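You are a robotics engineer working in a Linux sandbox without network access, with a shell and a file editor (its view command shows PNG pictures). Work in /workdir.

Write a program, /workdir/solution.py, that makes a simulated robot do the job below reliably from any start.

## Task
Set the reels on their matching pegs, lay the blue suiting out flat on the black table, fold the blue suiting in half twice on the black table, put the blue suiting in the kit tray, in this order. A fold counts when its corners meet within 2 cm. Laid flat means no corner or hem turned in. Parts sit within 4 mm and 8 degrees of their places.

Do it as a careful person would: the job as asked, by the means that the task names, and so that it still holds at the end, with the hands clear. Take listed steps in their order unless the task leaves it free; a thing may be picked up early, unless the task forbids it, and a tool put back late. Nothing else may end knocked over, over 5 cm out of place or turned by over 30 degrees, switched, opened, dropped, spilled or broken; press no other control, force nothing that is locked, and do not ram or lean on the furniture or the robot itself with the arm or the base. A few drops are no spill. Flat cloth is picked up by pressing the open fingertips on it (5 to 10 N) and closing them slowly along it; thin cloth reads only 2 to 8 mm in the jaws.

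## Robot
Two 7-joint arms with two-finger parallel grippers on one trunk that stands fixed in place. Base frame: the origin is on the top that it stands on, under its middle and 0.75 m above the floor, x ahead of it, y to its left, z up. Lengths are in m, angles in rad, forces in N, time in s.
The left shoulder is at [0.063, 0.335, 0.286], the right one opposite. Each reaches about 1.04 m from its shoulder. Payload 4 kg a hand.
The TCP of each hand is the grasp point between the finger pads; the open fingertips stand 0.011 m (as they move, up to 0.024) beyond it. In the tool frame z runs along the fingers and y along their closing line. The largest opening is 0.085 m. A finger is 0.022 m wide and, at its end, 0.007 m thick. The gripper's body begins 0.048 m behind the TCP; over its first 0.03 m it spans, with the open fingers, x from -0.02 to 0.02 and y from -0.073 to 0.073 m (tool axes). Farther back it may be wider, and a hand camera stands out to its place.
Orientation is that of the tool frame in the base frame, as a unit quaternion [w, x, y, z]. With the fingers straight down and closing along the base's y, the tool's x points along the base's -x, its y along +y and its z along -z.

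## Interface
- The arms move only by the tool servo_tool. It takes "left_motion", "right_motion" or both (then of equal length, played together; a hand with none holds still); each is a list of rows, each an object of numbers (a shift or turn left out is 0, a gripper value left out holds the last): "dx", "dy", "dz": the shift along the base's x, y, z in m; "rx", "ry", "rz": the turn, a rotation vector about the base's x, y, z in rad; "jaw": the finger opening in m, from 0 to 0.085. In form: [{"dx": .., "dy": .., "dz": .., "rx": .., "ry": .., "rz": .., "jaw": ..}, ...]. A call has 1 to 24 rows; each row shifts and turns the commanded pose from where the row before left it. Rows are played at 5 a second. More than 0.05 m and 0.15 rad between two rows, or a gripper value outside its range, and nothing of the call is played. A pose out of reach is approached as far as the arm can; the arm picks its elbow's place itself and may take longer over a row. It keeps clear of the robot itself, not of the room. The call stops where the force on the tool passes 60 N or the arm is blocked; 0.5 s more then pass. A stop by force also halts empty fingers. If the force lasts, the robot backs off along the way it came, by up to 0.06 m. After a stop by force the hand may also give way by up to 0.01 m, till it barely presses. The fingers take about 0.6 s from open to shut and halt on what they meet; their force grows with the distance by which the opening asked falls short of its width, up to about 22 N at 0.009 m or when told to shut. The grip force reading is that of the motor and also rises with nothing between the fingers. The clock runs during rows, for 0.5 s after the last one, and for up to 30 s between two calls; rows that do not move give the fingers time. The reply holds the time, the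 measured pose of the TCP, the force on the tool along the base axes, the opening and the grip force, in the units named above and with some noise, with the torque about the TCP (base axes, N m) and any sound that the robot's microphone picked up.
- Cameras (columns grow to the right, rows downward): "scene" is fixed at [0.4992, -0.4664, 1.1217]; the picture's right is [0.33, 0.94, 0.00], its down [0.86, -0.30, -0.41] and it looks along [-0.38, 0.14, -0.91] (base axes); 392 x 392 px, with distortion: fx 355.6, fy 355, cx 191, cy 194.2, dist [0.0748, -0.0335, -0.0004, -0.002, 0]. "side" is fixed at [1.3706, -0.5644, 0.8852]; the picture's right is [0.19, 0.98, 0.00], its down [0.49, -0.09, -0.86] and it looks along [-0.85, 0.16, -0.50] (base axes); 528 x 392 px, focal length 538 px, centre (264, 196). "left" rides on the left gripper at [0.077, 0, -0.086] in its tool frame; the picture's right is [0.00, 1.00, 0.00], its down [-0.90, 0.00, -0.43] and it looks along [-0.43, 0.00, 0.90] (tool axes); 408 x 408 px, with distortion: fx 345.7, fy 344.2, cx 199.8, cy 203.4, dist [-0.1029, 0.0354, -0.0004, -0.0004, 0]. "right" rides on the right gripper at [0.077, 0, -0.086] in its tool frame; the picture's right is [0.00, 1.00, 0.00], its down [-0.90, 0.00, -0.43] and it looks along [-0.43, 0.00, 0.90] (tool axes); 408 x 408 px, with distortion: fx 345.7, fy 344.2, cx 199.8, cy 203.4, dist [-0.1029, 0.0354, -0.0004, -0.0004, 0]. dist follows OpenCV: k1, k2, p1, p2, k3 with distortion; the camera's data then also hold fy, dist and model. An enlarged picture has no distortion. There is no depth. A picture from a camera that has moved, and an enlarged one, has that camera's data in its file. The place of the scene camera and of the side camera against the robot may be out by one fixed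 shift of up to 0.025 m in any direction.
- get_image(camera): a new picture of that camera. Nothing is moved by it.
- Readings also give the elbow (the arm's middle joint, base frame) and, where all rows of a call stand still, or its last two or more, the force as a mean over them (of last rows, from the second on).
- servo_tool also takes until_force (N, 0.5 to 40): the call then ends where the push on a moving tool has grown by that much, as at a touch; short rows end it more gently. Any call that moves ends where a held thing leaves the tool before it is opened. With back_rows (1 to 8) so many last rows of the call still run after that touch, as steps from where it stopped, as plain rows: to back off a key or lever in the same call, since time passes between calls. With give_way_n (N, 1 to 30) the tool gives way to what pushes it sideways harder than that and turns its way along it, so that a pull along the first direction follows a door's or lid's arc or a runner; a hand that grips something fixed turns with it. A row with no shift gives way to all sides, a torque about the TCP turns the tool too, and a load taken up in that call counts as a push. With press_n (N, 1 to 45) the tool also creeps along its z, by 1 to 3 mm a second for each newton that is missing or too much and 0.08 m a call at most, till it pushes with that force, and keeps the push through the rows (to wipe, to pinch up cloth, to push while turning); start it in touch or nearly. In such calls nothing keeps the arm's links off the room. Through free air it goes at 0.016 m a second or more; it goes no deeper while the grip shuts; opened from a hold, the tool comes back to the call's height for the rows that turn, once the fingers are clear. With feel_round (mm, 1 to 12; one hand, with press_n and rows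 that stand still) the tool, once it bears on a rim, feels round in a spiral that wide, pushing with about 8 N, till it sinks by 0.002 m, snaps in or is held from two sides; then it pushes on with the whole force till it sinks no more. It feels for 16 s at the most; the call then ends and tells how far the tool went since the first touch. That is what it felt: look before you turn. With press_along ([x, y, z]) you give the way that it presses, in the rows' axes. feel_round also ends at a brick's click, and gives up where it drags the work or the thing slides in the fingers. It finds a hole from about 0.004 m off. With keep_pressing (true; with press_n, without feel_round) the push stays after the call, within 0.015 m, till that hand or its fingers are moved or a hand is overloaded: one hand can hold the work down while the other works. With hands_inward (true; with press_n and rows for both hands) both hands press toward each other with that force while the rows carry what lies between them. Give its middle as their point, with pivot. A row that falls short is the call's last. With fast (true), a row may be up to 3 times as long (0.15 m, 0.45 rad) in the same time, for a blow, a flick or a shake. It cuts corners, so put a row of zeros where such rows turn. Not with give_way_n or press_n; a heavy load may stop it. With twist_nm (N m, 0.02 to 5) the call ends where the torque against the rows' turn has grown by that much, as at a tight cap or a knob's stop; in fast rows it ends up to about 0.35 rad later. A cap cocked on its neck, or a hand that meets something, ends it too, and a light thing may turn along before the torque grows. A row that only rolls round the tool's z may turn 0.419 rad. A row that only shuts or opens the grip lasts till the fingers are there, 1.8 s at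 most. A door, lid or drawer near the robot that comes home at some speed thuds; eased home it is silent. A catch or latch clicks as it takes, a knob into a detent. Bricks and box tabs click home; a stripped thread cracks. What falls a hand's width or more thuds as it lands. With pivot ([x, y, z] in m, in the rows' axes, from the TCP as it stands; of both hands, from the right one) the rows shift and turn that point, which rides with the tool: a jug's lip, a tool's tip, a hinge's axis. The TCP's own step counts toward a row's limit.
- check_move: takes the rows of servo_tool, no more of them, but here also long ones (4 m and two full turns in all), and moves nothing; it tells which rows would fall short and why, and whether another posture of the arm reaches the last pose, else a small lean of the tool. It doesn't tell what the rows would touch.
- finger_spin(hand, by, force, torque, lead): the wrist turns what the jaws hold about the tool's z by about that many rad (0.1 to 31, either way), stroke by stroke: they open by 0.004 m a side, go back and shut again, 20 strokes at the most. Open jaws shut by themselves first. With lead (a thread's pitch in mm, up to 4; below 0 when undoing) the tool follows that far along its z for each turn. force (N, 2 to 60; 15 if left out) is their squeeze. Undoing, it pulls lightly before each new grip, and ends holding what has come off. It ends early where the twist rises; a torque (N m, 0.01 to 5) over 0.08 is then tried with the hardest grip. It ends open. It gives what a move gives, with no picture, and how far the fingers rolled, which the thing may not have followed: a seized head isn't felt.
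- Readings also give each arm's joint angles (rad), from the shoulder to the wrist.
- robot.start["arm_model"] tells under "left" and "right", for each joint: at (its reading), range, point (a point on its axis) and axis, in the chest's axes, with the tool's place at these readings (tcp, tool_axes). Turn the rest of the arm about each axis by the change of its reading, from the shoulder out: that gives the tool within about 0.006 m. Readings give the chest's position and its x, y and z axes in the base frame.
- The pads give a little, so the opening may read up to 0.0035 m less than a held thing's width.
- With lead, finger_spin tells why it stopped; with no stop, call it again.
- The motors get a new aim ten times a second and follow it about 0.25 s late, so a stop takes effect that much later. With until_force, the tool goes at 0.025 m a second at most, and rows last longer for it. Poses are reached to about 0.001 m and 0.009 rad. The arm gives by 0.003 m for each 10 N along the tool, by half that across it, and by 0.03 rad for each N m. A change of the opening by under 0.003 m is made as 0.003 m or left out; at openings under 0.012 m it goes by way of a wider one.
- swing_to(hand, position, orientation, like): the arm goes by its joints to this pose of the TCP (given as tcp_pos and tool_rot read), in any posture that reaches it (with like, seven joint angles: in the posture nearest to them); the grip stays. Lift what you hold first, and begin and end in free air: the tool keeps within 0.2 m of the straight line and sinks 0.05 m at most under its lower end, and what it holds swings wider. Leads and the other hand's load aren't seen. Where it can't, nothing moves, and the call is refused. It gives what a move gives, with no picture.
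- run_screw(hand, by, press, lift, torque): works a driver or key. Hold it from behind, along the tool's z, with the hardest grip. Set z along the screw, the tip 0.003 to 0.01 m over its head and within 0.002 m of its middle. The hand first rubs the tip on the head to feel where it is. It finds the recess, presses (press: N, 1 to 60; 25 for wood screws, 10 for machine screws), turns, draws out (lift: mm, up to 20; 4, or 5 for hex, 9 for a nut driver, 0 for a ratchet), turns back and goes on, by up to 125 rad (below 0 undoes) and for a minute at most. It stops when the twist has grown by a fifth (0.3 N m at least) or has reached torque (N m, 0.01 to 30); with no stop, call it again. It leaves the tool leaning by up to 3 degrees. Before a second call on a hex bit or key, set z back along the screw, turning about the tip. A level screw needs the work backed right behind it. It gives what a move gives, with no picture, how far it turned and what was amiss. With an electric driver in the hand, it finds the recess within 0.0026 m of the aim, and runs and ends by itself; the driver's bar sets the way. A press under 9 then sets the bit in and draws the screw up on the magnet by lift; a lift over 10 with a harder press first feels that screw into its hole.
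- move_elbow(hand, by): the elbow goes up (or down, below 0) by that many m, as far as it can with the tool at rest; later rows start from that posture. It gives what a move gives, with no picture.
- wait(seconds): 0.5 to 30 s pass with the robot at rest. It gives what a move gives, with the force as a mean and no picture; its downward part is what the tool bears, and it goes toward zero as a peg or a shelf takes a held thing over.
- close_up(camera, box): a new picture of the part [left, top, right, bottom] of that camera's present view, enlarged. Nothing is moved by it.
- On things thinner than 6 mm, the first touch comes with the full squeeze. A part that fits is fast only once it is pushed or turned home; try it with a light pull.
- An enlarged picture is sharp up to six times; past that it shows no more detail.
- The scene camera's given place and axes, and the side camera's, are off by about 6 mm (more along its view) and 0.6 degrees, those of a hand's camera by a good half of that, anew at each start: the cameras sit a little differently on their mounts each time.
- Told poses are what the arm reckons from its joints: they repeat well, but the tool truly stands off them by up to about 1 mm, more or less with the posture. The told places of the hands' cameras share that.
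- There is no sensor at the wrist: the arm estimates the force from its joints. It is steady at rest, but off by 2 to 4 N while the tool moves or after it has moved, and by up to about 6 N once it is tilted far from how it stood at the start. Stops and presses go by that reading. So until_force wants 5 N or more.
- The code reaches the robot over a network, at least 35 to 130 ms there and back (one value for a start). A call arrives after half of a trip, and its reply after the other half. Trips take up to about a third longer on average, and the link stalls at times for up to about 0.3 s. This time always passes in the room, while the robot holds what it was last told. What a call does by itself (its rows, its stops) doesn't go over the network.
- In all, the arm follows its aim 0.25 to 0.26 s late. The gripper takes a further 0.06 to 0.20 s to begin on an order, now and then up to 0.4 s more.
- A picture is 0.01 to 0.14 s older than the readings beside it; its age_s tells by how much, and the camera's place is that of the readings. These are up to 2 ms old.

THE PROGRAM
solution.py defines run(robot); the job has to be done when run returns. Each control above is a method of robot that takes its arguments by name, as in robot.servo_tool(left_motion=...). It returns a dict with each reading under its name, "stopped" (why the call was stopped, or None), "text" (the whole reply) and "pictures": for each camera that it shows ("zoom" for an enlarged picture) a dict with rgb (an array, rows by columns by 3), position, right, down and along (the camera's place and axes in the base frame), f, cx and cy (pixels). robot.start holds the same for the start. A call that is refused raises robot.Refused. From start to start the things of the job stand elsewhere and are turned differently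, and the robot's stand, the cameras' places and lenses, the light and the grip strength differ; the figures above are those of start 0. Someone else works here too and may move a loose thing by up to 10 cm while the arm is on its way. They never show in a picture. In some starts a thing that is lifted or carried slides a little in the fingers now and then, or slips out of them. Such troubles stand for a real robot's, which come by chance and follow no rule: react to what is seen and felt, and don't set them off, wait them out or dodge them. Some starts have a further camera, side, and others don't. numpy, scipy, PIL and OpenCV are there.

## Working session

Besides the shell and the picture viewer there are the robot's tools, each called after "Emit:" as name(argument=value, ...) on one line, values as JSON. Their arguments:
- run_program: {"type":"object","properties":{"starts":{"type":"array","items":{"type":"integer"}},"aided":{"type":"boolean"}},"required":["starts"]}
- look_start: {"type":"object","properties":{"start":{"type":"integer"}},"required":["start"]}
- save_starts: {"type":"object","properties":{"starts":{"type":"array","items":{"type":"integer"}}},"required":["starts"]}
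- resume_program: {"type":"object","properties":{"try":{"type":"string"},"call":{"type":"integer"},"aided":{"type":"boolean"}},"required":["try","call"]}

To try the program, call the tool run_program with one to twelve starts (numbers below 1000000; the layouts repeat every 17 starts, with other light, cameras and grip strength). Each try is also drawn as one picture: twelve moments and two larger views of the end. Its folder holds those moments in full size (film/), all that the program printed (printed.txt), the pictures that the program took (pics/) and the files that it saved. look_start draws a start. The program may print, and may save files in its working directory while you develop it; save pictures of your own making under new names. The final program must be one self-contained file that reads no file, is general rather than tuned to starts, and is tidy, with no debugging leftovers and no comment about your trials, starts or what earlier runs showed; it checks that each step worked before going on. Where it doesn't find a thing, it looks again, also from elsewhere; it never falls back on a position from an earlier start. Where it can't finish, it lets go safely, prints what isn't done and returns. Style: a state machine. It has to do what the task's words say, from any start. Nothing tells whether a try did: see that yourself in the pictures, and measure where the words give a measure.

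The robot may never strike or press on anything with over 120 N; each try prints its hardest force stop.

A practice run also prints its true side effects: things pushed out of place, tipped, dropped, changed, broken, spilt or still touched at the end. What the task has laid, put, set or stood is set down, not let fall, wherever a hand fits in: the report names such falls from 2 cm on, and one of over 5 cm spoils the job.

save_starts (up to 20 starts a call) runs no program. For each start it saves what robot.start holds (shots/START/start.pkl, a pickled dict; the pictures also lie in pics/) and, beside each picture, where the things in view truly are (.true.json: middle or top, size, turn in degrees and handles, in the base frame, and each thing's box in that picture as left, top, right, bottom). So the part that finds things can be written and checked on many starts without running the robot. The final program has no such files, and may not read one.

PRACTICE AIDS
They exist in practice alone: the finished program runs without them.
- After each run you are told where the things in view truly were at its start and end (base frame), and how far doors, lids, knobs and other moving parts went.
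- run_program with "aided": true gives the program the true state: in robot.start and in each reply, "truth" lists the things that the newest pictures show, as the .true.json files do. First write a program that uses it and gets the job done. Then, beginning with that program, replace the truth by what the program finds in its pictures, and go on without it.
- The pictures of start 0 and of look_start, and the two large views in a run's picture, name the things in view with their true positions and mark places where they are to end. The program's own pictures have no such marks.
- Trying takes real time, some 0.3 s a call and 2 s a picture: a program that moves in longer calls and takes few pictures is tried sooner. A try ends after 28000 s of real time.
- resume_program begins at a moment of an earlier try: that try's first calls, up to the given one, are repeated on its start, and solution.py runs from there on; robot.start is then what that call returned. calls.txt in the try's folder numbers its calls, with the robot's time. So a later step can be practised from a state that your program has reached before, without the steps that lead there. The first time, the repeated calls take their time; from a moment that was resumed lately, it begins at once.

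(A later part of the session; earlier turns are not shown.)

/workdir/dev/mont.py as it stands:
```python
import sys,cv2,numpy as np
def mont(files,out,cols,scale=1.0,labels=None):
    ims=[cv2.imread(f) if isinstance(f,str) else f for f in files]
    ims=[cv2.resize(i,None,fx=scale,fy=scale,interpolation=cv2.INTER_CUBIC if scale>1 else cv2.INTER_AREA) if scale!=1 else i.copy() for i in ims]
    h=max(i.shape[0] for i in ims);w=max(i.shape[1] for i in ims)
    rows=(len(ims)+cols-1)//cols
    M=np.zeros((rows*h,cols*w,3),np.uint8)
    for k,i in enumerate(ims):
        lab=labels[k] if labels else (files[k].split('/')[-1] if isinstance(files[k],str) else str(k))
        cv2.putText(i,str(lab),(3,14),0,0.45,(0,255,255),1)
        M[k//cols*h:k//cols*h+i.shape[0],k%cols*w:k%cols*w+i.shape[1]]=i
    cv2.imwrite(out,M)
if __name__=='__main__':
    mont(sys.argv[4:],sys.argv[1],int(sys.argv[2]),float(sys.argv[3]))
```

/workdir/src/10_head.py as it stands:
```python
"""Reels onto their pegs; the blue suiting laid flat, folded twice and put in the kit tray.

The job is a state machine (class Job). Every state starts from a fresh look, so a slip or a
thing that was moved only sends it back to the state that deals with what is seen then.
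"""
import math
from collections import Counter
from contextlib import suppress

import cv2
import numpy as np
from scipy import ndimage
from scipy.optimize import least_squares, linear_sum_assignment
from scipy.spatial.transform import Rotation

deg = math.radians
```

```bash
cd /workdir && cat src/40_cloth_vision.py src/70_flat.py src/90_job.py
```

```text
# ---------------------------------------------------------------- seeing the cloth

SPACING = 0.002  # between the points of an outline


def blueness(rgb):
    return (rgb[..., 2] - rgb[..., 0]) / (rgb[..., 2] + rgb[..., 0] + 16.0)


def cloth_mask(view):
    """The cloth's silhouette, or None. Colour ratios keep shadows out of it."""
    blue = blueness(blur(view.rgb, 0.9))
    smooth = blur(blue, 4)
    if view.seen.mean() < 0.1:
        return None
    ground, peak = np.percentile(smooth[view.seen], [35, 99])
    if peak - ground < 0.12:
        return None
    core = largest(opened((smooth > (ground + peak) / 2) & view.seen, 4))
    if core.sum() * view.step ** 2 < 0.004:
        return None
    around = grown(core, 25) & ~grown(core, 10) & view.seen
    ground = np.median(smooth[around]) if around.any() else ground
    level = ground + 0.45 * (np.percentile(blue[core], 60) - ground)
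    mask = opened(closed((blue > level) & grown(core, 30) & view.seen, 3), 1)
    mask = ndimage.binary_fill_holes(largest(mask))
    # Chalk on the table shines through the cloth: bridge the bites that it takes out of the edge.
    red = cv2.medianBlur(view.rgb[..., 0].astype(np.uint8), 7)
    backdrop = cv2.morphologyEx(red, cv2.MORPH_OPEN, np.ones((81, 81), np.uint8))
    chalk = opened((red > 1.6 * backdrop.astype(float) + 12) & (blur(blue, 2) < level), 3)
    patches, count = ndimage.label(grown(chalk, 14))
    for k in range(1, count + 1):
        patch = patches == k
        if (patch & mask).sum() > 100 and patch.sum() * view.step ** 2 < 0.014:
            hull = cv2.convexHull(cv2.findNonZero((patch & mask).astype(np.uint8)))
            mask = cv2.fillConvexPoly(mask.astype(np.uint8), hull, 1) > 0
    return ndimage.binary_fill_holes(mask)


class Cloth:
    """The cloth as seen from above: its outline (anticlockwise), and where that is hem or corner."""

    def __init__(self, view, mask):
        self.view, self.mask = view, mask
        self.area = mask.sum() * view.step ** 2
        self.centre = view.points(ndimage.center_of_mass(mask))
        self.cut_off = bool((mask & ~ndimage.binary_erosion(view.seen, iterations=4)).any())
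        self.depth = (ndimage.distance_transform_edt(mask) - ndimage.distance_transform_edt(~mask)) * view.step
        self.outline = self.trace()
        self.stripes = self.stripe_field()
        self.hem, self.corner, self.tips = self.read_outline()

    def trace(self):
        contours, _ = cv2.findContours(self.mask.astype(np.uint8), cv2.RETR_EXTERNAL, cv2.CHAIN_APPROX_NONE)
        line = self.view.points(max(contours, key=len)[:, 0, ::-1])
        line = ndimage.gaussian_filter1d(line, 1.5, axis=0, mode="wrap")
        if cv2.contourArea(line.astype(np.float32), oriented=True) < 0:
            line = line[::-1]
        line = np.vstack([line, line[:1]])
        run = np.r_[0, np.cumsum(np.linalg.norm(np.diff(line, axis=0), axis=1))]
        at = np.arange(0, run[-1], SPACING)
        return np.stack([np.interp(at, run, line[:, 0]), np.interp(at, run, line[:, 1])], 1)

    def stripe_field(self):
        """The stripes' direction as a complex number of twice its angle."""
        light = np.log(blur(self.view.rgb[..., :2].mean(-1), 0.8) + 8)
        gx, gy = np.gradient(light)
        square = -(gx + 1j * gy) ** 2 * (self.depth > 0.003)
        return (blur(square.real, 5) + 1j * blur(square.imag, 5)) / (blur(np.abs(square), 5) + 1e-9)

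    def read_outline(self):
        """A hem runs along the stripes (+1) or straight across them (-1); two such meet squarely at a corner."""
        z = self.outline @ [1, 1j]
        along = np.roll(z, -5) - np.roll(z, 5)
        along /= np.abs(along) + 1e-9
        inside = z + 0.008j * along
        stripes = self.view.sample(self.stripes, np.stack([inside.real, inside.imag], 1))
        match = stripes * np.conj(along) ** 2
        match = ndimage.uniform_filter1d(match.real, 5, mode="wrap") + 1j * ndimage.uniform_filter1d(match.imag, 5, mode="wrap")
        skew = np.abs(np.angle(match ** 2)) / 4
        hem = ramp(skew, deg(20), deg(9)) * ramp(np.abs(match), 0.3, 0.6) * np.sign(match.real)
        arms = ndimage.uniform_filter1d(hem, 17, mode="wrap")
        turn = np.angle((np.roll(z, -22) - np.roll(z, -6)) / (np.roll(z, 6) - np.roll(z, 22)))
        corner = np.sqrt(np.maximum(-np.roll(arms, 14) * np.roll(arms, -14), 0)) * ramp(np.abs(turn - math.pi / 2), deg(40), deg(15))
        bend = np.angle((np.roll(z, -10) - z) / (z - np.roll(z, 10)))
        tips = np.flatnonzero((bend == ndimage.maximum_filter1d(bend, 21, mode="wrap")) & (bend > deg(28)))
        return hem, ndimage.maximum_filter1d(corner, 7, mode="wrap"), tips

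    def arc(self, i, j):
        """Indices of the outline from i on to j."""
        n = len(self.outline)
        return np.arange(i, i + (j - i) % n + 1) % n

    def inset(self, points):
        return self.view.sample(self.depth, points)

    def quad(self):
        """Four corners, anticlockwise, where straight lines laid on the four sides meet."""
        corners = cv2.boxPoints(cv2.minAreaRect((self.outline * 1000).astype(np.float32))) / 1000.0
        corners = corners[np.argsort([bearing(c - corners.mean(0)) for c in corners])].astype(float)
        for reach in (0.03, 0.012, 0.006):
            lines = []
            for a, b in zip(corners, np.roll(corners, -1, 0)):
                along = unit(b - a)
                s, off = (self.outline - a) @ along, (self.outline - a) @ left_of(along)
                near = (s > 0.015) & (s < np.linalg.norm(b - a) - 0.015) & (np.abs(off) < reach)
                if near.sum() >= 10:
                    vx, vy, px, py = cv2.fitLine((self.outline[near] * 1000).astype(np.float32), cv2.DIST_L1, 0, 0.01, 0.01).ravel()
                    a, along = np.array([px, py]) / 1000.0, np.array([vx, vy], float)
                lines.append((left_of(along), left_of(along) @ a))
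            corners = np.array([np.linalg.lstsq([m[0], n[0]], [m[1], n[1]], rcond=None)[0] for m, n in zip(lines[-1:] + lines[:-1], lines)])
        return corners


def table_edge(view, axis, low, high):
    """Where, between low and high along x (axis 0) or y (1), the dark table ends; or None."""
    light = np.log(blur(view.rgb, 1.0) + 12)
    valid = ndimage.binary_erosion(view.seen & (blueness(blur(view.rgb, 3)) < 0.22), iterations=3)
    change = np.linalg.norm(np.gradient(light, axis=axis), axis=-1) * valid
    strength = np.percentile(change, 80, axis=1 - axis)
    ticks = view.origin[axis] + np.arange(len(strength)) * view.step
    strength[(ticks < low) | (ticks > high)] = 0
    return ticks[np.argmax(strength)] if strength.max() > 0.07 else None


def sides_of(corners):
    return np.linalg.norm(np.roll(corners, -1, 0) - corners, axis=1)


def shape_faults(cloth, corners):
    """How far the silhouette strays from four straight sides, and how far those are from square."""
    rim = np.concatenate([np.linspace(a, b, 40) for a, b in zip(corners, np.roll(corners, -1, 0))])
    missing = -cloth.inset(rim).min()
    outside = max(((a - cloth.outline) @ left_of(unit(b - a))).max() for a, b in zip(corners, np.roll(corners, -1, 0)))
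    diagonals = np.linalg.norm(corners[:2] - corners[2:], axis=1)
    return missing, outside, abs(diagonals[0] - diagonals[1])



# ---------------------------------------------------------------- laying the cloth flat

SIDE = 0.297  # of the square cloth
PINCH = 0.044  # the opening with which cloth is pinched up
LOOK_HEIGHT = 0.52
LOOKOUTS = [(0.18, -0.70), (0.05, -0.82), (0.24, -0.5), (0.24, -0.1), (0.24, 0.12), (-0.15, -0.7)]
LEFT_WAIT = pose((0.40, -0.27), 0.2, deg(85), deg(35))
LEFT_LINE = -0.485  # the y along which the left hand lays the cloth


class Table:
    """The front edge and the right end of the table, as far as they have been seen."""

    def __init__(self):
        self.fronts, self.ends = [], []

    def note(self, view):
        for found, edge in ((self.fronts, table_edge(view, 0, 0.3, 0.46)), (self.ends, table_edge(view, 1, -1.1, -0.82))):
            found += [] if edge is None else [edge]

    @property
    def front(self):
        if not self.fronts:
            raise Trouble("the table's edge doesn't show")
        return np.median(self.fronts) - 0.006

    def margin(self, points):
        """How far inside the edges points lie."""
        end = np.median(self.ends) + 0.006 if self.ends else -np.inf
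        return np.minimum(self.front - points[..., 0], points[..., 1] - end)


def pinch_spot(cloth, table, tip, yaw):
    """The place nearest to a tip at which both open fingertips stand on the cloth, or None."""
    ticks = np.arange(-0.07, 0.071, 0.002)
    spots = tip + np.stack(np.meshgrid(ticks, ticks), -1).reshape(-1, 2)
    feet = spots + np.array([[(PINCH / 2 + 0.003) * a * left_of(heading(yaw)) + 0.013 * b * heading(yaw)] for a in (-1, 1) for b in (-1, 1)])
    off_cloth = np.maximum(0.005 - cloth.inset(feet), 0).mean(0)
    cost = np.linalg.norm(spots - tip, axis=1) + 6 * off_cloth + (table.margin(feet).min(0) < 0.006)
    return spots[cost.argmin()] if cost.min() < 0.075 else None


class Pair:
    """Two tips of the outline by which the hands could spread the cloth, and how much they promise."""

    def __init__(self, cloth, table, i, j):
        self.tips = cloth.outline[[i, j]]
        self.span = np.linalg.norm(self.tips[0] - self.tips[1])
        self.yaw = bearing(self.tips[0] - self.tips[1])
        arc = min(cloth.arc(i, j), cloth.arc(j, i), key=len)
        line = cloth.outline[arc]
        free = table.margin(line) > 0.004
        self.hem = max(np.maximum(way * cloth.hem[arc] * free, 0).mean() for way in (-1, 1))
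        self.corners = cloth.corner[[i, j]] * (table.margin(self.tips) > 0.004)
        bulge = np.abs((line - self.tips[0]) @ left_of(heading(self.yaw))).max()
        hem_length = min(self.hem * len(arc) * SPACING, SIDE) * ramp(bulge, 0.09, 0.03)
        self.score = hem_length + 0.05 * self.corners.sum() + 0.5 * min(self.span, SIDE) - 0.5 * bulge - 4 * max(self.span - SIDE - 0.02, 0)
        self.whole = self.corners.min() > 0.5 and self.hem > 0.75 and abs(self.span - SIDE) < 0.03


class FlatStates:
    """Both hands spread the cloth, again and again by the best pair of tips, till it lies flat."""

    def view_cloth(self, spot, size=0.52, yaw=0.0):
        """The cloth as the right hand's camera sees it from over a spot, or None."""
        rig = self.rig
        eye = np.array([min(spot[0], 0.25), spot[1]])
        rig.travel({"right": rig.camera_pose(eye, LOOK_HEIGHT, yaw)}, height=0.2, jaw=0.085, strict=False)
        view = TopView(rig.close_up("right", [*spot, 0.0], size), spot, size + 0.06)
        self.table.note(view)
        mask = cloth_mask(view)
        return None if mask is None else Cloth(view, mask)

    def see_cloth(self, size=0.5):
        rig = self.rig
        if np.linalg.norm((rig.pose("left") - LEFT_WAIT)[:3]) > 0.01:
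            rig.travel({"left": LEFT_WAIT}, height=0.15, jaw=PINCH, strict=False)
        for spot in [self.cloth_at] + LOOKOUTS:
            for _ in range(3):
                cloth = self.view_cloth(spot, size, 0.0 if spot[1] < -0.4 else deg(100))
                size = 0.56
                if cloth is None:
                    break
                self.cloth_at = spot = cloth.centre
                if not cloth.cut_off:
                    return cloth
        raise Trouble("the suiting doesn't show")

    def left_leans(self, spot, wanted):
        """(yaw, tilt), the best first, with which the left hand gets to a spot past the right arm's base.

        The less it leans, the better it pinches."""
        rig, leans = self.rig, []
        for tilt in np.radians([22, 30, 38, 46]):
            for yaw in np.radians(np.arange(50, 131, 8)):
                wrist = np.r_[spot, 0.03] - HAND_LENGTH * tool_axes(pose(spot, 0, yaw, tilt))[:, 2]
                if np.linalg.norm(wrist - rig.shoulder["left"]) < ARM_LENGTH - 0.005 and (rig.base["right"] - spot) @ left_of(heading(yaw)) > 0.112:
                    leans.append((yaw, tilt))
        return sorted(leans, key=lambda lean: abs(lean[0] - wanted) + 1.5 * lean[1])

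    def holds_for(self, cloth, pair):
        """{hand: pose} for pinching a pair of tips, or None if the hands don't get there."""
        right = pinch_spot(cloth, self.table, pair.tips[1], pair.yaw)
        near = pinch_spot(cloth, self.table, pair.tips[0], deg(90))
        if right is None or near is None or np.linalg.norm(right - self.rig.base["right"]) < 0.24:
            return None
        for yaw, tilt in self.left_leans(near, pair.yaw)[:6]:
            left = pinch_spot(cloth, self.table, pair.tips[0], yaw)
            if left is not None and np.linalg.norm(left - right) > 0.11:
                holds = {"left": pose(left, 0.025, yaw, tilt), "right": pose(right, 0.025, pair.yaw)}
                if self.rig.reaches({h: [p + [0, 0, 0.06, 0, 0, 0], p] for h, p in holds.items()}, PINCH):
                    return holds
        return None

    def judge_spread(self):
        """Looks at the cloth and chooses what brings it nearer to lying flat."""
        self.fallback = self.judge_spread
        self.cloth = cloth = self.see_cloth()
        note('cloth', cloth=cloth)
        corners = cloth.quad()
        sides, faults = sides_of(corners), shape_faults(cloth, corners)
        say('  quad', r3(sides), r3(faults), 'area', r3(cloth.area / SIDE ** 2, 3), 'margin', r3(self.table.margin(cloth.outline).min()))
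        hangs_over = self.table.margin(cloth.outline).min() < -0.003
        if faults[0] < 0.012 and faults[1] < 0.009 and not hangs_over and sides.min() > 0.281 and cloth.area > 0.94 * SIDE ** 2:
            say('  FLAT')
            return self.flat_done
        pairs = [Pair(cloth, self.table, i, j) for i in cloth.tips for j in cloth.tips if i != j]
        pairs = sorted((p for p in pairs if p.span > 0.14 and deg(15) < p.yaw < deg(165)), key=lambda p: -p.score)
        for pair in pairs[:12] if cloth.area > 0.38 * SIDE ** 2 or self.visits["pull_open"] else []:
            self.pair, self.holds = pair, self.holds_for(cloth, pair)
            if self.holds and pair.score > 0.03:
                say('  pair', 'score', r3(pair.score), 'hem', r3(pair.hem, 2), r3(pair.corners, 1), pair.whole, 'best', r3(pairs[0].score), 'left', r3(self.holds['left'][:2]), r3(np.degrees(self.holds['left'][3:5]), 0))
                note('holds', holds=self.holds)
                return self.spread
        return self.pull_open

    def pull_open(self):
        """The right hand lifts the best corner and draws it to where the left hand can join in."""
        rig, cloth = self.rig, self.cloth
        tip = cloth.outline[max(cloth.tips, key=lambda i: cloth.corner[i] + 3 * np.linalg.norm(cloth.outline[i] - cloth.centre))]
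        near = cloth.outline[np.linalg.norm(cloth.outline - tip, axis=1) < 0.05]
        start, end = np.array([0.06, -0.84]), np.array([self.table.front - 0.075, LEFT_LINE + 0.035])
        outward = bearing(tip - near.mean(0))
        turn = nearest_turn(bearing(end - start) - outward, 0.0)
        yaw = nearest_turn(outward + math.pi / 2, deg(80) - turn / 2, math.pi)
        spot = pinch_spot(cloth, self.table, tip, yaw)
        if spot is None:
            spot = cloth.view.points(np.unravel_index(cloth.depth.argmax(), cloth.depth.shape))
        note('holds', holds={'right': pose(spot, 0, yaw)})
        say('  pull', rig.pinch({"right": pose(spot, 0.025, yaw)}, PINCH))
        rig.move({"right": [pose((spot + cloth.centre) / 2, 0.12, yaw), pose(start, 0.22, yaw + turn)]}, step=0.04)
        rig.move({"right": [pose(start + 0.9 * (end - start), 0.05, yaw + turn), pose(end, 0.033, yaw + turn)]}, step=0.03)
        rig.let_go(["right"], 0.012 * unit(end - start))
        self.cloth_at = end + 0.4 * (start - end)
        return self.judge_spread

    def spread(self):
        """Lifts the cloth by two tips, draws it taut and lays it toward the table's front edge.

        Held corners would curl under on the table, so they are let go just at the edge."""
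        rig, pair = self.rig, self.pair
        gaps = rig.pinch(self.holds, PINCH)
        span = np.linalg.norm(self.holds["left"][:2] - self.holds["right"][:2])
        whole = pair.whole and max(gaps) < 0.0028

        def way(*stations):
            return {"left": [pose((x, LEFT_LINE), z, np.interp(x, [0.13, 0.28], [deg(64), deg(88)]), deg(45)) for x, z in stations],
                    "right": [pose((x, LEFT_LINE - span), z, deg(90)) for x, z in stations]}

        span = span + (SIDE - 0.009 - pair.span if whole else -0.005)
        rig.move(way((0.2, 0.2), (0.17, 0.33)), step=0.035)
        for _ in range(0 if whole else 2):
            taut = rig.shift(["right"], [0, -0.072, 0], rows=24, until_force=5)
            span = rig.pose("left")[1] - rig.pose("right")[1] - 0.008 * taut
            if taut:
                break
        say('  spread', r3(gaps, 4), 'span', r3(span), whole, 't', rig.now['time'])
        rig.move(way((0.13, 0.33), (0.13, 0.3)), step=0.02)
        SURVEY(rig, span)
        reach = self.table.front + 0.003 + 0.032  # x + z stays the same, so the cloth is neither dragged nor pleated
        rig.move(way((0.13, 0.285), (0.145, reach - 0.145), (0.28, reach - 0.28), (reach - 0.032, 0.032)), step=0.02)
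        rig.let_go(["right"], (0.0, 0.0))
        self.cloth_at = np.array([0.24, LEFT_LINE - SIDE / 2 + 0.02])
        return self.draw_back

    def draw_back(self):
        """The right hand pins the cloth before the left lets go, so it can't slide off, and draws it back."""
        rig = self.rig
        cloth = self.view_cloth(self.cloth_at)
        if cloth is not None: note('cloth', cloth=cloth)
        if cloth is None or cloth.area < 0.3 * SIDE ** 2:
            raise Trouble("too little of the suiting lies on the table")
        middle = cloth.outline[np.abs(cloth.outline[:, 1] - cloth.centre[1]) < 0.02]
        start = np.array([middle[:, 0].min() + 0.022, cloth.centre[1]])
        rear = [i for i in cloth.tips if cloth.corner[i] > 0.5 and cloth.outline[i, 0] < start[0] + 0.02]
        square = len(rear) == 2 and np.ptp(cloth.outline[rear, 1]) > SIDE - 0.02
        if square:
            by = np.array([self.table.front - 0.01 - SIDE, LEFT_LINE + 0.02]) - cloth.outline[rear].max(0)
        else:
            by = np.array([min(0.11 - cloth.outline[:, 0].min(), -0.03), 0.0])
        say('  back', square, r3(by))
        rig.pin("right", start, deg(90))
        rig.let_go(["left"], (0.0, 0.0))
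        rig.slide("right", by)
        self.cloth_at = cloth.centre + by
        return self.judge_spread


# ---------------------------------------------------------------- the job


class Job(ReelStates, FlatStates):
    """Each state is a method that does one step, checks it and returns the next state."""

    def __init__(self, robot):
        self.rig, self.visits = Rig(robot), Counter()
        self.to_do = ["set the reels on their pegs", "lay the suiting flat", "fold it twice", "put it in the tray"]
        self.fallback = self.locate_tray  # where to go on from after trouble
        self.tray = self.discs = self.held = None
        self.reels = {}
        self.table, self.cloth_at = Table(), LOOKOUTS[0]
        self.cloth = self.pair = self.holds = None

    def run(self):
        state = self.fallback
        while state is not None:
            self.visits[state.__name__] += 1
            if self.visits[state.__name__] > 12:
                break
            try:
                state = state()
            except Trouble as trouble:
                print(f"{state.__name__}: {trouble}")
                state = self.recover
        print("not done: " + "; ".join(self.to_do) if self.to_do else "done")

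    def recover(self):
        rig = self.rig
        if self.held:
            self.put_reel_back()
        holding = [h for h in HANDS if ONE_PLY < rig.gap(h) < 0.012]
        if holding and max(rig.pose(h)[2] - 0.06 + (rig.pose(h)[0] > 0.34) for h in holding) > 0:
            ways = {"left": [(0.17, -0.52, 0.28), (0.29, -0.44, 0.035)], "right": [(0.08, -0.8, 0.28), (0.28, -0.66, 0.035)]}
            rig.move({h: [np.r_[p, rig.pose(h)[3:]] for p in [(*rig.pose(h)[:2], 0.28), *ways[h]]] for h in holding}, step=0.03, strict=False)
        rig.play({h: [{"jaw": PINCH}] for h in HANDS})
        rig.rise(HANDS, 0.1)
        return self.fallback

    def reels_done(self):
        return self.judge_spread

    def flat_done(self):
        return None


def run(robot):
    Job(robot).run()
```

```bash
cd /workdir && for f in runs/033_start*/log.txt; do echo "== $f"; grep -v -e survey $f | cut -c1-170; done; python dev/tc.py 9 0.8 033
```

```text
== runs/033_start1/log.txt
look 1 open 0.28 top 0.052 [[-70, -821, 0], [-20, -708, 0], [-8, -748, 3], [100, -916, 0]]
  quad [0.202, 0.151, 0.177, 0.133] [0.018, 0.013, 0.06] area 0.29 margin 0.008
  pull [0.002]
look 2 open 0.54 top 0.032 [[295, -684, 0], [156, -717, 0], [96, -537, 0], [269, -482, 0]]
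  quad [0.212, 0.299, 0.237, 0.216] [0.065, 0.021, 0.082] area 0.536 margin 0.031
  pair score 0.318 hem 0.77 [1.0, 1.0] False best 0.381 left [0.141, -0.531] [74.0, 38.0]
  missed ['left']
  spread [0.0016, 0.002] span 0.229 False t 61.2
look 3 open 0.84 top 0.023 [[128, -719, 9], [363, -728, 7], [352, -524, 23], [149, -424, 0]]
  back True [-0.085, -0.05]
draw_back: stopped in row 18 (right hand): the force on the tool passed its limit at 60 N (the readings are from after the stop); the commanded pose is now the measured o
look 4 open 0.23 top 0.047 [[222, -633, 10], [235, -549, 8], [233, -440, 0], [215, -478, 0]]
  quad [0.103, 0.24, 0.177, 0.19] [0.086, 0.005, 0.064] area 0.224 margin 0.072
  pair score 0.276 hem 0.49 [0.1, 1.0] False best 0.276 left [0.264, -0.426] [74.0, 22.0]
  spread [0.0027, 0.002] span 0.301 False t 121.7
look 5 open 0.39 top 0.054 [[378, -816, -42], [373, -616, 1], [365, -526, 25], [214, -614, 1]]
  back False [-0.105, 0.0]
look 6 open 0.64 top 0.025 [[316, -829, 0], [351, -622, 0], [295, -528, 14], [113, -615, 1]]
  quad [0.331, 0.124, 0.235, 0.326] [0.026, 0.004, 0.085] area 0.647 margin -0.025
  pair score 0.244 hem 0.17 [0.0, 1.0] False best 0.531 left [0.338, -0.518] [82.0, 46.0]
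  spread [0.0024, 0.002] span 0.288 False t 170.0
look 7 open 0.46 top 0.031 [[394, -801, -32], [336, -600, 0], [351, -498, 1], [192, -618, 1]]
  back False [-0.082, 0.0]
look 8 open 0.62 top 0.023 [[333, -811, 4], [327, -600, 0], [272, -501, 4], [113, -618, 1]]
  quad [0.351, 0.113, 0.229, 0.33] [0.032, 0.006, 0.12] area 0.62 margin 0.006
  pair score 0.381 hem 0.92 [0.2, 1.0] False best 0.512 left [0.277, -0.469] [58.0, 38.0]
  spread [0.002, 0.002] span 0.192 False t 215.5
look 9 open 0.75 top 0.033 [[131, -711, 0], [191, -452, 0], [375, -512, 22], [369, -699, 15]]
  back False [-0.03, 0.0]
look 10 open 0.84 top 0.024 [[108, -713, 0], [173, -454, 0], [382, -496, -12], [396, -700, -15]]
  quad [0.287, 0.24, 0.294, 0.277] [0.038, 0.003, 0.0] area 0.835 margin -0.025
pull_open: the right hand fell short of its pose
look 11 open 0.84 top 0.024 [[108, -713, 0], [173, -454, 0], [382, -496, -12], [396, -700, -15]]
  quad [0.287, 0.242, 0.291, 0.275] [0.037, 0.003, 0.0] area 0.83 margin -0.023
pull_open: the right hand fell short of its pose
look 12 open 0.84 top 0.024 [[108, -713, 0], [173, -454, 0], [382, -496, -12], [396, -700, -15]]
  quad [0.287, 0.241, 0.291, 0.276] [0.038, 0.003, 0.001] area 0.832 margin -0.023
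pull_open: the right hand fell short of its pose
look 13 open 0.84 top 0.024 [[108, -713, 0], [173, -454, 0], [382, -496, -12], [396, -700, -15]]
  quad [0.288, 0.242, 0.291, 0.276] [0.038, 0.003, 0.001] area 0.831 margin -0.022
pull_open: the right hand fell short of its pose
look 14 open 0.84 top 0.024 [[108, -713, 0], [173, -454, 0], [382, -496, -12], [396, -700, -15]]
  quad [0.287, 0.241, 0.291, 0.276] [0.038, 0.003, 0.001] area 0.83 margin -0.022
pull_open: the right hand fell short of its pose
look 15 open 0.84 top 0.024 [[108, -713, 0], [173, -454, 0], [382, -496, -12], [396, -700, -15]]
  quad [0.287, 0.242, 0.292, 0.275] [0.038, 0.003, 0.001] area 0.831 margin -0.022
pull_open: the right hand fell short of its pose
look 16 open 0.84 top 0.024 [[108, -713, 0], [173, -454, 0], [382, -496, -12], [396, -700, -15]]
  quad [0.287, 0.242, 0.291, 0.275] [0.037, 0.003, 0.0] area 0.83 margin -0.022
pull_open: the right hand fell short of its pose
not done: set the reels on their pegs; lay the suiting flat; fold it twice; put it in the tray
{'judge_spread': 13, 'pull_open': 8, 'spread': 4, 'draw_back': 4, 'recover': 8} 320.8
== runs/033_start10/log.txt
look 1 open 0.3 top 0.046 [[-62, -771, 0], [-28, -649, 0], [-10, -704, 12], [107, -856, 0]]
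  quad [0.186, 0.147, 0.183, 0.156] [0.022, 0.007, 0.04] area 0.293 margin 0.065
  pull [0.0016]
look 2 open 0.66 top 0.034 [[354, -701, 0], [73, -649, 0], [94, -549, 4], [284, -481, 2]]
  quad [0.28, 0.275, 0.231, 0.254] [0.057, 0.006, 0.04] area 0.652 margin 0.014
  pair score 0.362 hem 0.95 [0.0, 1.0] False best 0.362 left [0.327, -0.495] [90.0, 38.0]
  spread [0.0019, 0.0019] span 0.186 False t 51.9
look 3 open 0.78 top 0.028 [[396, -684, -31], [124, -667, 0], [148, -441, 18], [331, -484, 1]]
  back False [-0.03, 0.0]
look 4 open 0.85 top 0.019 [[389, -689, -27], [114, -666, 0], [139, -401, 9], [338, -486, 2]]
  quad [0.266, 0.279, 0.238, 0.278] [0.033, 0.006, 0.007] area 0.787 margin -0.016
  pair score 0.439 hem 0.8 [0.7, 1.0] True best 0.439 left [0.174, -0.414] [82.0, 22.0]
  spread [0.0019, 0.0019] span 0.258 True t 107.0
look 5 open 0.81 top 0.036 [[130, -744, 3], [366, -755, 1], [356, -485, 1], [159, -452, 2]]
  back True [-0.099, -0.014]
look 6 open 0.98 top 0.008 [[40, -757, 4], [335, -765, 0], [347, -480, 0], [57, -467, 2]]
  quad [0.292, 0.284, 0.287, 0.293] [0.004, 0.002, 0.008] area 0.95 margin 0.025
  FLAT
not done: set the reels on their pegs; lay the suiting flat; fold it twice; put it in the tray
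{'judge_spread': 4, 'pull_open': 1, 'spread': 2, 'draw_back': 2, 'flat_done': 1} 139.8
== runs/033_start13/log.txt
look 1 open 0.28 top 0.05 [[-64, -821, 1], [7, -726, 0], [1, -757, 11], [103, -940, -3]]
  quad [0.197, 0.165, 0.172, 0.143] [0.031, 0.017, 0.074] area 0.295 margin -0.014
  missed ['right']
  pull [0.0022]
look 2 open 0.43 top 0.04 [[299, -656, 0], [130, -616, 0], [154, -522, 0], [269, -528, 0]]
  quad [0.256, 0.185, 0.16, 0.324] [0.094, 0.005, 0.094] area 0.425 margin 0.002
  pair score 0.287 hem 0.9 [0.0, 1.0] False best 0.287 left [0.334, -0.502] [82.0, 38.0]
  spread [0.0025, 0.0025] span 0.133 False t 57.8
look 3 open 0.62 top 0.025 [[390, -626, -29], [272, -707, 0], [148, -454, 16], [322, -505, 0]]
  back False [-0.034, 0.0]
look 4 open 0.68 top 0.017 [[381, -631, -38], [252, -710, 0], [131, -449, 15], [320, -505, 0]]
  quad [0.26, 0.279, 0.225, 0.299] [0.085, 0.004, 0.025] area 0.674 margin -0.034
  pair score 0.526 hem 0.95 [1.0, 1.0] True best 0.526 left [0.167, -0.453] [82.0, 22.0]
  spread [0.0022, 0.0014] span 0.246 True t 107.2
look 5 open 0.83 top 0.027 [[130, -755, 0], [359, -754, 2], [362, -486, 1], [132, -461, 1]]
  back True [-0.068, -0.007]
look 6 open 0.84 top 0.017 [[72, -762, 0], [299, -757, 2], [296, -470, 1], [65, -470, 1]]
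  quad [0.257, 0.286, 0.252, 0.297] [0.006, 0.009, 0.002] area 0.848 margin 0.046
  pair score 0.529 hem 0.95 [1.0, 1.0] True best 0.529 left [0.094, -0.494] [50.0, 30.0]
  spread [0.0022, 0.0014] span 0.242 True t 151.5
look 7 open 0.8 top 0.024 [[361, -749, 1], [170, -721, 0], [171, -451, 0], [341, -512, 5]]
  back True [-0.091, -0.024]
look 8 open 0.83 top 0.022 [[286, -759, 1], [64, -746, 0], [76, -472, 0], [253, -526, 5]]
  quad [0.259, 0.293, 0.243, 0.298] [0.017, 0.007, 0.003] area 0.84 margin 0.061
  pair score 0.471 hem 0.81 [0.8, 0.8] True best 0.471 left [0.088, -0.49] [50.0, 30.0]
  spread [0.0022, 0.0014] span 0.24 True t 197.1
look 9 open 0.8 top 0.022 [[137, -744, 7], [373, -739, 1], [348, -491, 1], [189, -483, 0]]
  back False [-0.03, 0.0]
look 10 open 0.82 top 0.017 [[112, -745, 7], [349, -739, 1], [323, -478, 11], [165, -484, 0]]
  quad [0.259, 0.288, 0.25, 0.302] [0.053, 0.006, 0.003] area 0.821 margin 0.001
  pair score 0.43 hem 0.7 [0.8, 0.8] False best 0.43 left [0.333, -0.476] [90.0, 30.0]
not done: set the reels on their pegs; lay the suiting flat; fold it twice; put it in the tray
{'judge_spread': 6, 'pull_open': 1, 'spread': 5, 'draw_back': 4} 226.8
== runs/033_start15/log.txt
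look 0 open 0.32 top 0.049 [[11, -819, 0], [63, -729, 0], [69, -783, 8], [190, -947, -3]]
  quad [0.226, 0.142, 0.18, 0.141] [0.016, 0.02, 0.06] area 0.326 margin -0.023
  pull [0.002]
look 1 open 0.59 top 0.026 [[335, -695, 2], [187, -728, 0], [127, -566, 6], [287, -514, 1]]
  quad [0.187, 0.264, 0.244, 0.224] [0.027, 0.013, 0.018] area 0.593 margin 0.008
  pair score 0.388 hem 0.8 [0.7, 1.0] False best 0.388 left [0.132, -0.529] [74.0, 38.0]
  spread [0.002, 0.002] span 0.235 False t 50.8
look 2 open 0.71 top 0.027 [[191, -736, 0], [366, -727, 3], [375, -512, 27], [156, -456, 0]]
  back True [-0.093, -0.01]
look 3 open 0.72 top 0.026 [[108, -742, 0], [280, -741, 4], [332, -495, 7], [75, -468, 0]]
  quad [0.232, 0.263, 0.259, 0.252] [0.015, 0.029, 0.019] area 0.73 margin 0.041
  pair score 0.474 hem 0.86 [1.0, 1.0] True best 0.474 left [0.091, -0.498] [58.0, 38.0]
  spread [0.002, 0.0029] span 0.237 False t 102.9
look 4 open 0.74 top 0.03 [[375, -731, 14], [183, -771, 0], [151, -479, 0], [361, -479, 4]]
  back True [-0.116, 0.01]
look 5 open 0.98 top 0.009 [[355, -733, 0], [68, -760, 0], [48, -468, 0], [341, -448, 0]]
  quad [0.297, 0.292, 0.297, 0.299] [0.005, 0.002, 0.008] area 0.999 margin 0.016
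  FLAT
not done: set the reels on their pegs; lay the suiting flat; fold it twice; put it in the tray
{'judge_spread': 4, 'pull_open': 1, 'spread': 2, 'draw_back': 2, 'flat_done': 1} 135.9
== runs/033_start8/log.txt
look 1 open 0.27 top 0.047 [[-55, -815, 8], [-48, -700, 20], [-13, -707, 0], [144, -828, 0]]
  quad [0.205, 0.15, 0.145, 0.145] [0.021, 0.024, 0.066] area 0.276 margin 0.057
  pull [0.0021]
look 2 open 0.77 top 0.027 [[250, -690, 6], [78, -729, 0], [38, -493, 0], [287, -465, 0]]
  quad [0.232, 0.312, 0.256, 0.264] [0.047, 0.041, 0.098] area 0.768 margin 0.046
  pair score 0.387 hem 0.78 [0.9, 1.0] False best 0.392 left [0.078, -0.514] [50.0, 38.0]
  spread [0.0024, 0.0021] span 0.218 False t 50.0
look 3 open 0.74 top 0.032 [[201, -714, 0], [422, -695, -33], [348, -507, 6], [181, -481, 13]]
  back False [-0.05, 0.0]
look 4 open 0.85 top 0.015 [[183, -708, 0], [386, -706, -1], [386, -429, 0], [138, -480, 13]]
  quad [0.249, 0.288, 0.271, 0.298] [0.025, 0.008, 0.01] area 0.866 margin -0.01
  pair score 0.403 hem 0.85 [0.0, 1.0] False best 0.403 left [0.149, -0.472] [74.0, 22.0]
  missed ['left']
  spread [0.0024, 0.0021] span 0.255 False t 111.8
look 5 open 0.74 top 0.041 [[325, -738, 4], [177, -739, 1], [174, -451, 2], [379, -500, 41]]
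  back True [-0.112, -0.012]
look 6 open 0.83 top 0.018 [[225, -730, 4], [73, -750, 0], [72, -461, 3], [357, -503, 0]]
  quad [0.213, 0.296, 0.284, 0.301] [0.023, 0.01, 0.044] area 0.83 margin 0.019
  pair score 0.526 hem 0.95 [1.0, 1.0] True best 0.526 left [0.104, -0.489] [58.0, 30.0]
  spread [0.0015, 0.0015] span 0.246 True t 159.8
look 7 open 0.85 top 0.024 [[138, -751, 5], [371, -743, 7], [356, -493, 12], [137, -460, 0]]
  back True [-0.07, -0.001]
look 8 open 0.98 top 0.01 [[73, -752, 5], [364, -745, 1], [365, -458, 0], [73, -460, 0]]
  quad [0.3, 0.294, 0.295, 0.299] [0.006, 0.002, 0.009] area 1.001 margin 0.008
  FLAT
not done: set the reels on their pegs; lay the suiting flat; fold it twice; put it in the tray
{'judge_spread': 5, 'pull_open': 1, 'spread': 3, 'draw_back': 3, 'flat_done': 1} 191.0
== runs/033_start9/log.txt
look 0 open 0.28 top 0.052 [[5, -743, 10], [25, -647, 23], [46, -659, 4], [211, -792, 0]]
  quad [0.206, 0.14, 0.155, 0.165] [0.053, 0.011, 0.018] area 0.279 margin 0.107
  pull [0.002]
look 1 open 0.47 top 0.038 [[272, -681, 0], [112, -632, 0], [111, -575, 13], [286, -445, 0]]
  quad [0.162, 0.248, 0.175, 0.269] [0.056, 0.017, 0.026] area 0.438 margin 0.039
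  pair score 0.342 hem 0.95 [0.0, 0.0] False best 0.342 left [0.294, -0.46] [74.0, 30.0]
  spread [0.0025, 0.0025] span 0.218 False t 46.4
look 2 open 0.66 top 0.033 [[299, -699, 3], [259, -780, 1], [147, -513, 6], [366, -470, 0]]
  back False [-0.037, 0.0]
look 3 open 0.74 top 0.028 [[292, -696, 2], [223, -781, 1], [114, -511, 6], [354, -472, 0]]
  quad [0.261, 0.267, 0.245, 0.292] [0.081, 0.015, 0.028] area 0.701 margin -0.02
  pair score 0.519 hem 0.94 [1.0, 1.0] True best 0.519 left [0.152, -0.526] [82.0, 30.0]
  spread [0.002, 0.002] span 0.242 True t 97.1
look 4 open 0.84 top 0.023 [[122, -751, 2], [359, -749, 11], [352, -476, 1], [149, -474, 0]]
  back False [-0.03, 0.0]
look 5 open 0.85 top 0.019 [[97, -751, 2], [333, -748, 11], [327, -470, 12], [136, -476, 0]]
  quad [0.259, 0.286, 0.262, 0.283] [0.035, 0.003, 0.001] area 0.811 margin 0.012
  pair score 0.505 hem 0.93 [1.0, 1.0] True best 0.505 left [0.318, -0.481] [90.0, 30.0]
  spread [0.0025, 0.0015] span 0.254 True t 142.6
look 6 open 0.76 top 0.025 [[148, -747, 2], [418, -732, -2], [369, -487, 24], [195, -472, 0]]
  back False [-0.034, 0.0]
draw_back: stopped in row 18 (right hand): the force on the tool passed its limit at 60 N (the readings are from after the stop); the commanded pose is now the measured o
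look 7 open 0.31 top 0.033 [[241, -640, 2], [178, -538, 0], [327, -442, 3], [157, -468, 0]]
  quad [0.107, 0.222, 0.166, 0.274] [0.092, 0.018, 0.003] area 0.295 margin 0.048
  pair score 0.236 hem 0.27 [0.7, 1.0] False best 0.236 left [0.284, -0.445] [66.0, 30.0]
  spread [0.0025, 0.002] span 0.324 False t 202.3
look 8 open 0.39 top 0.041 [[393, -802, -19], [208, -628, 7], [399, -487, 3], [248, -591, 2]]
  back False [-0.097, 0.0]
look 9 open 0.45 top 0.026 [[299, -814, 8], [113, -627, 5], [327, -469, 13], [155, -591, 2]]
  quad [0.267, 0.328, 0.07, 0.315] [0.051, 0.12, 0.141] area 0.421 margin 0.044
  pair score 0.336 hem 0.51 [0.5, 1.0] False best 0.336 left [0.293, -0.476] [66.0, 38.0]
not done: set the reels on their pegs; lay the suiting flat; fold it twice; put it in the tray
{'judge_spread': 6, 'pull_open': 1, 'spread': 5, 'draw_back': 4, 'recover': 1} 235.1
```

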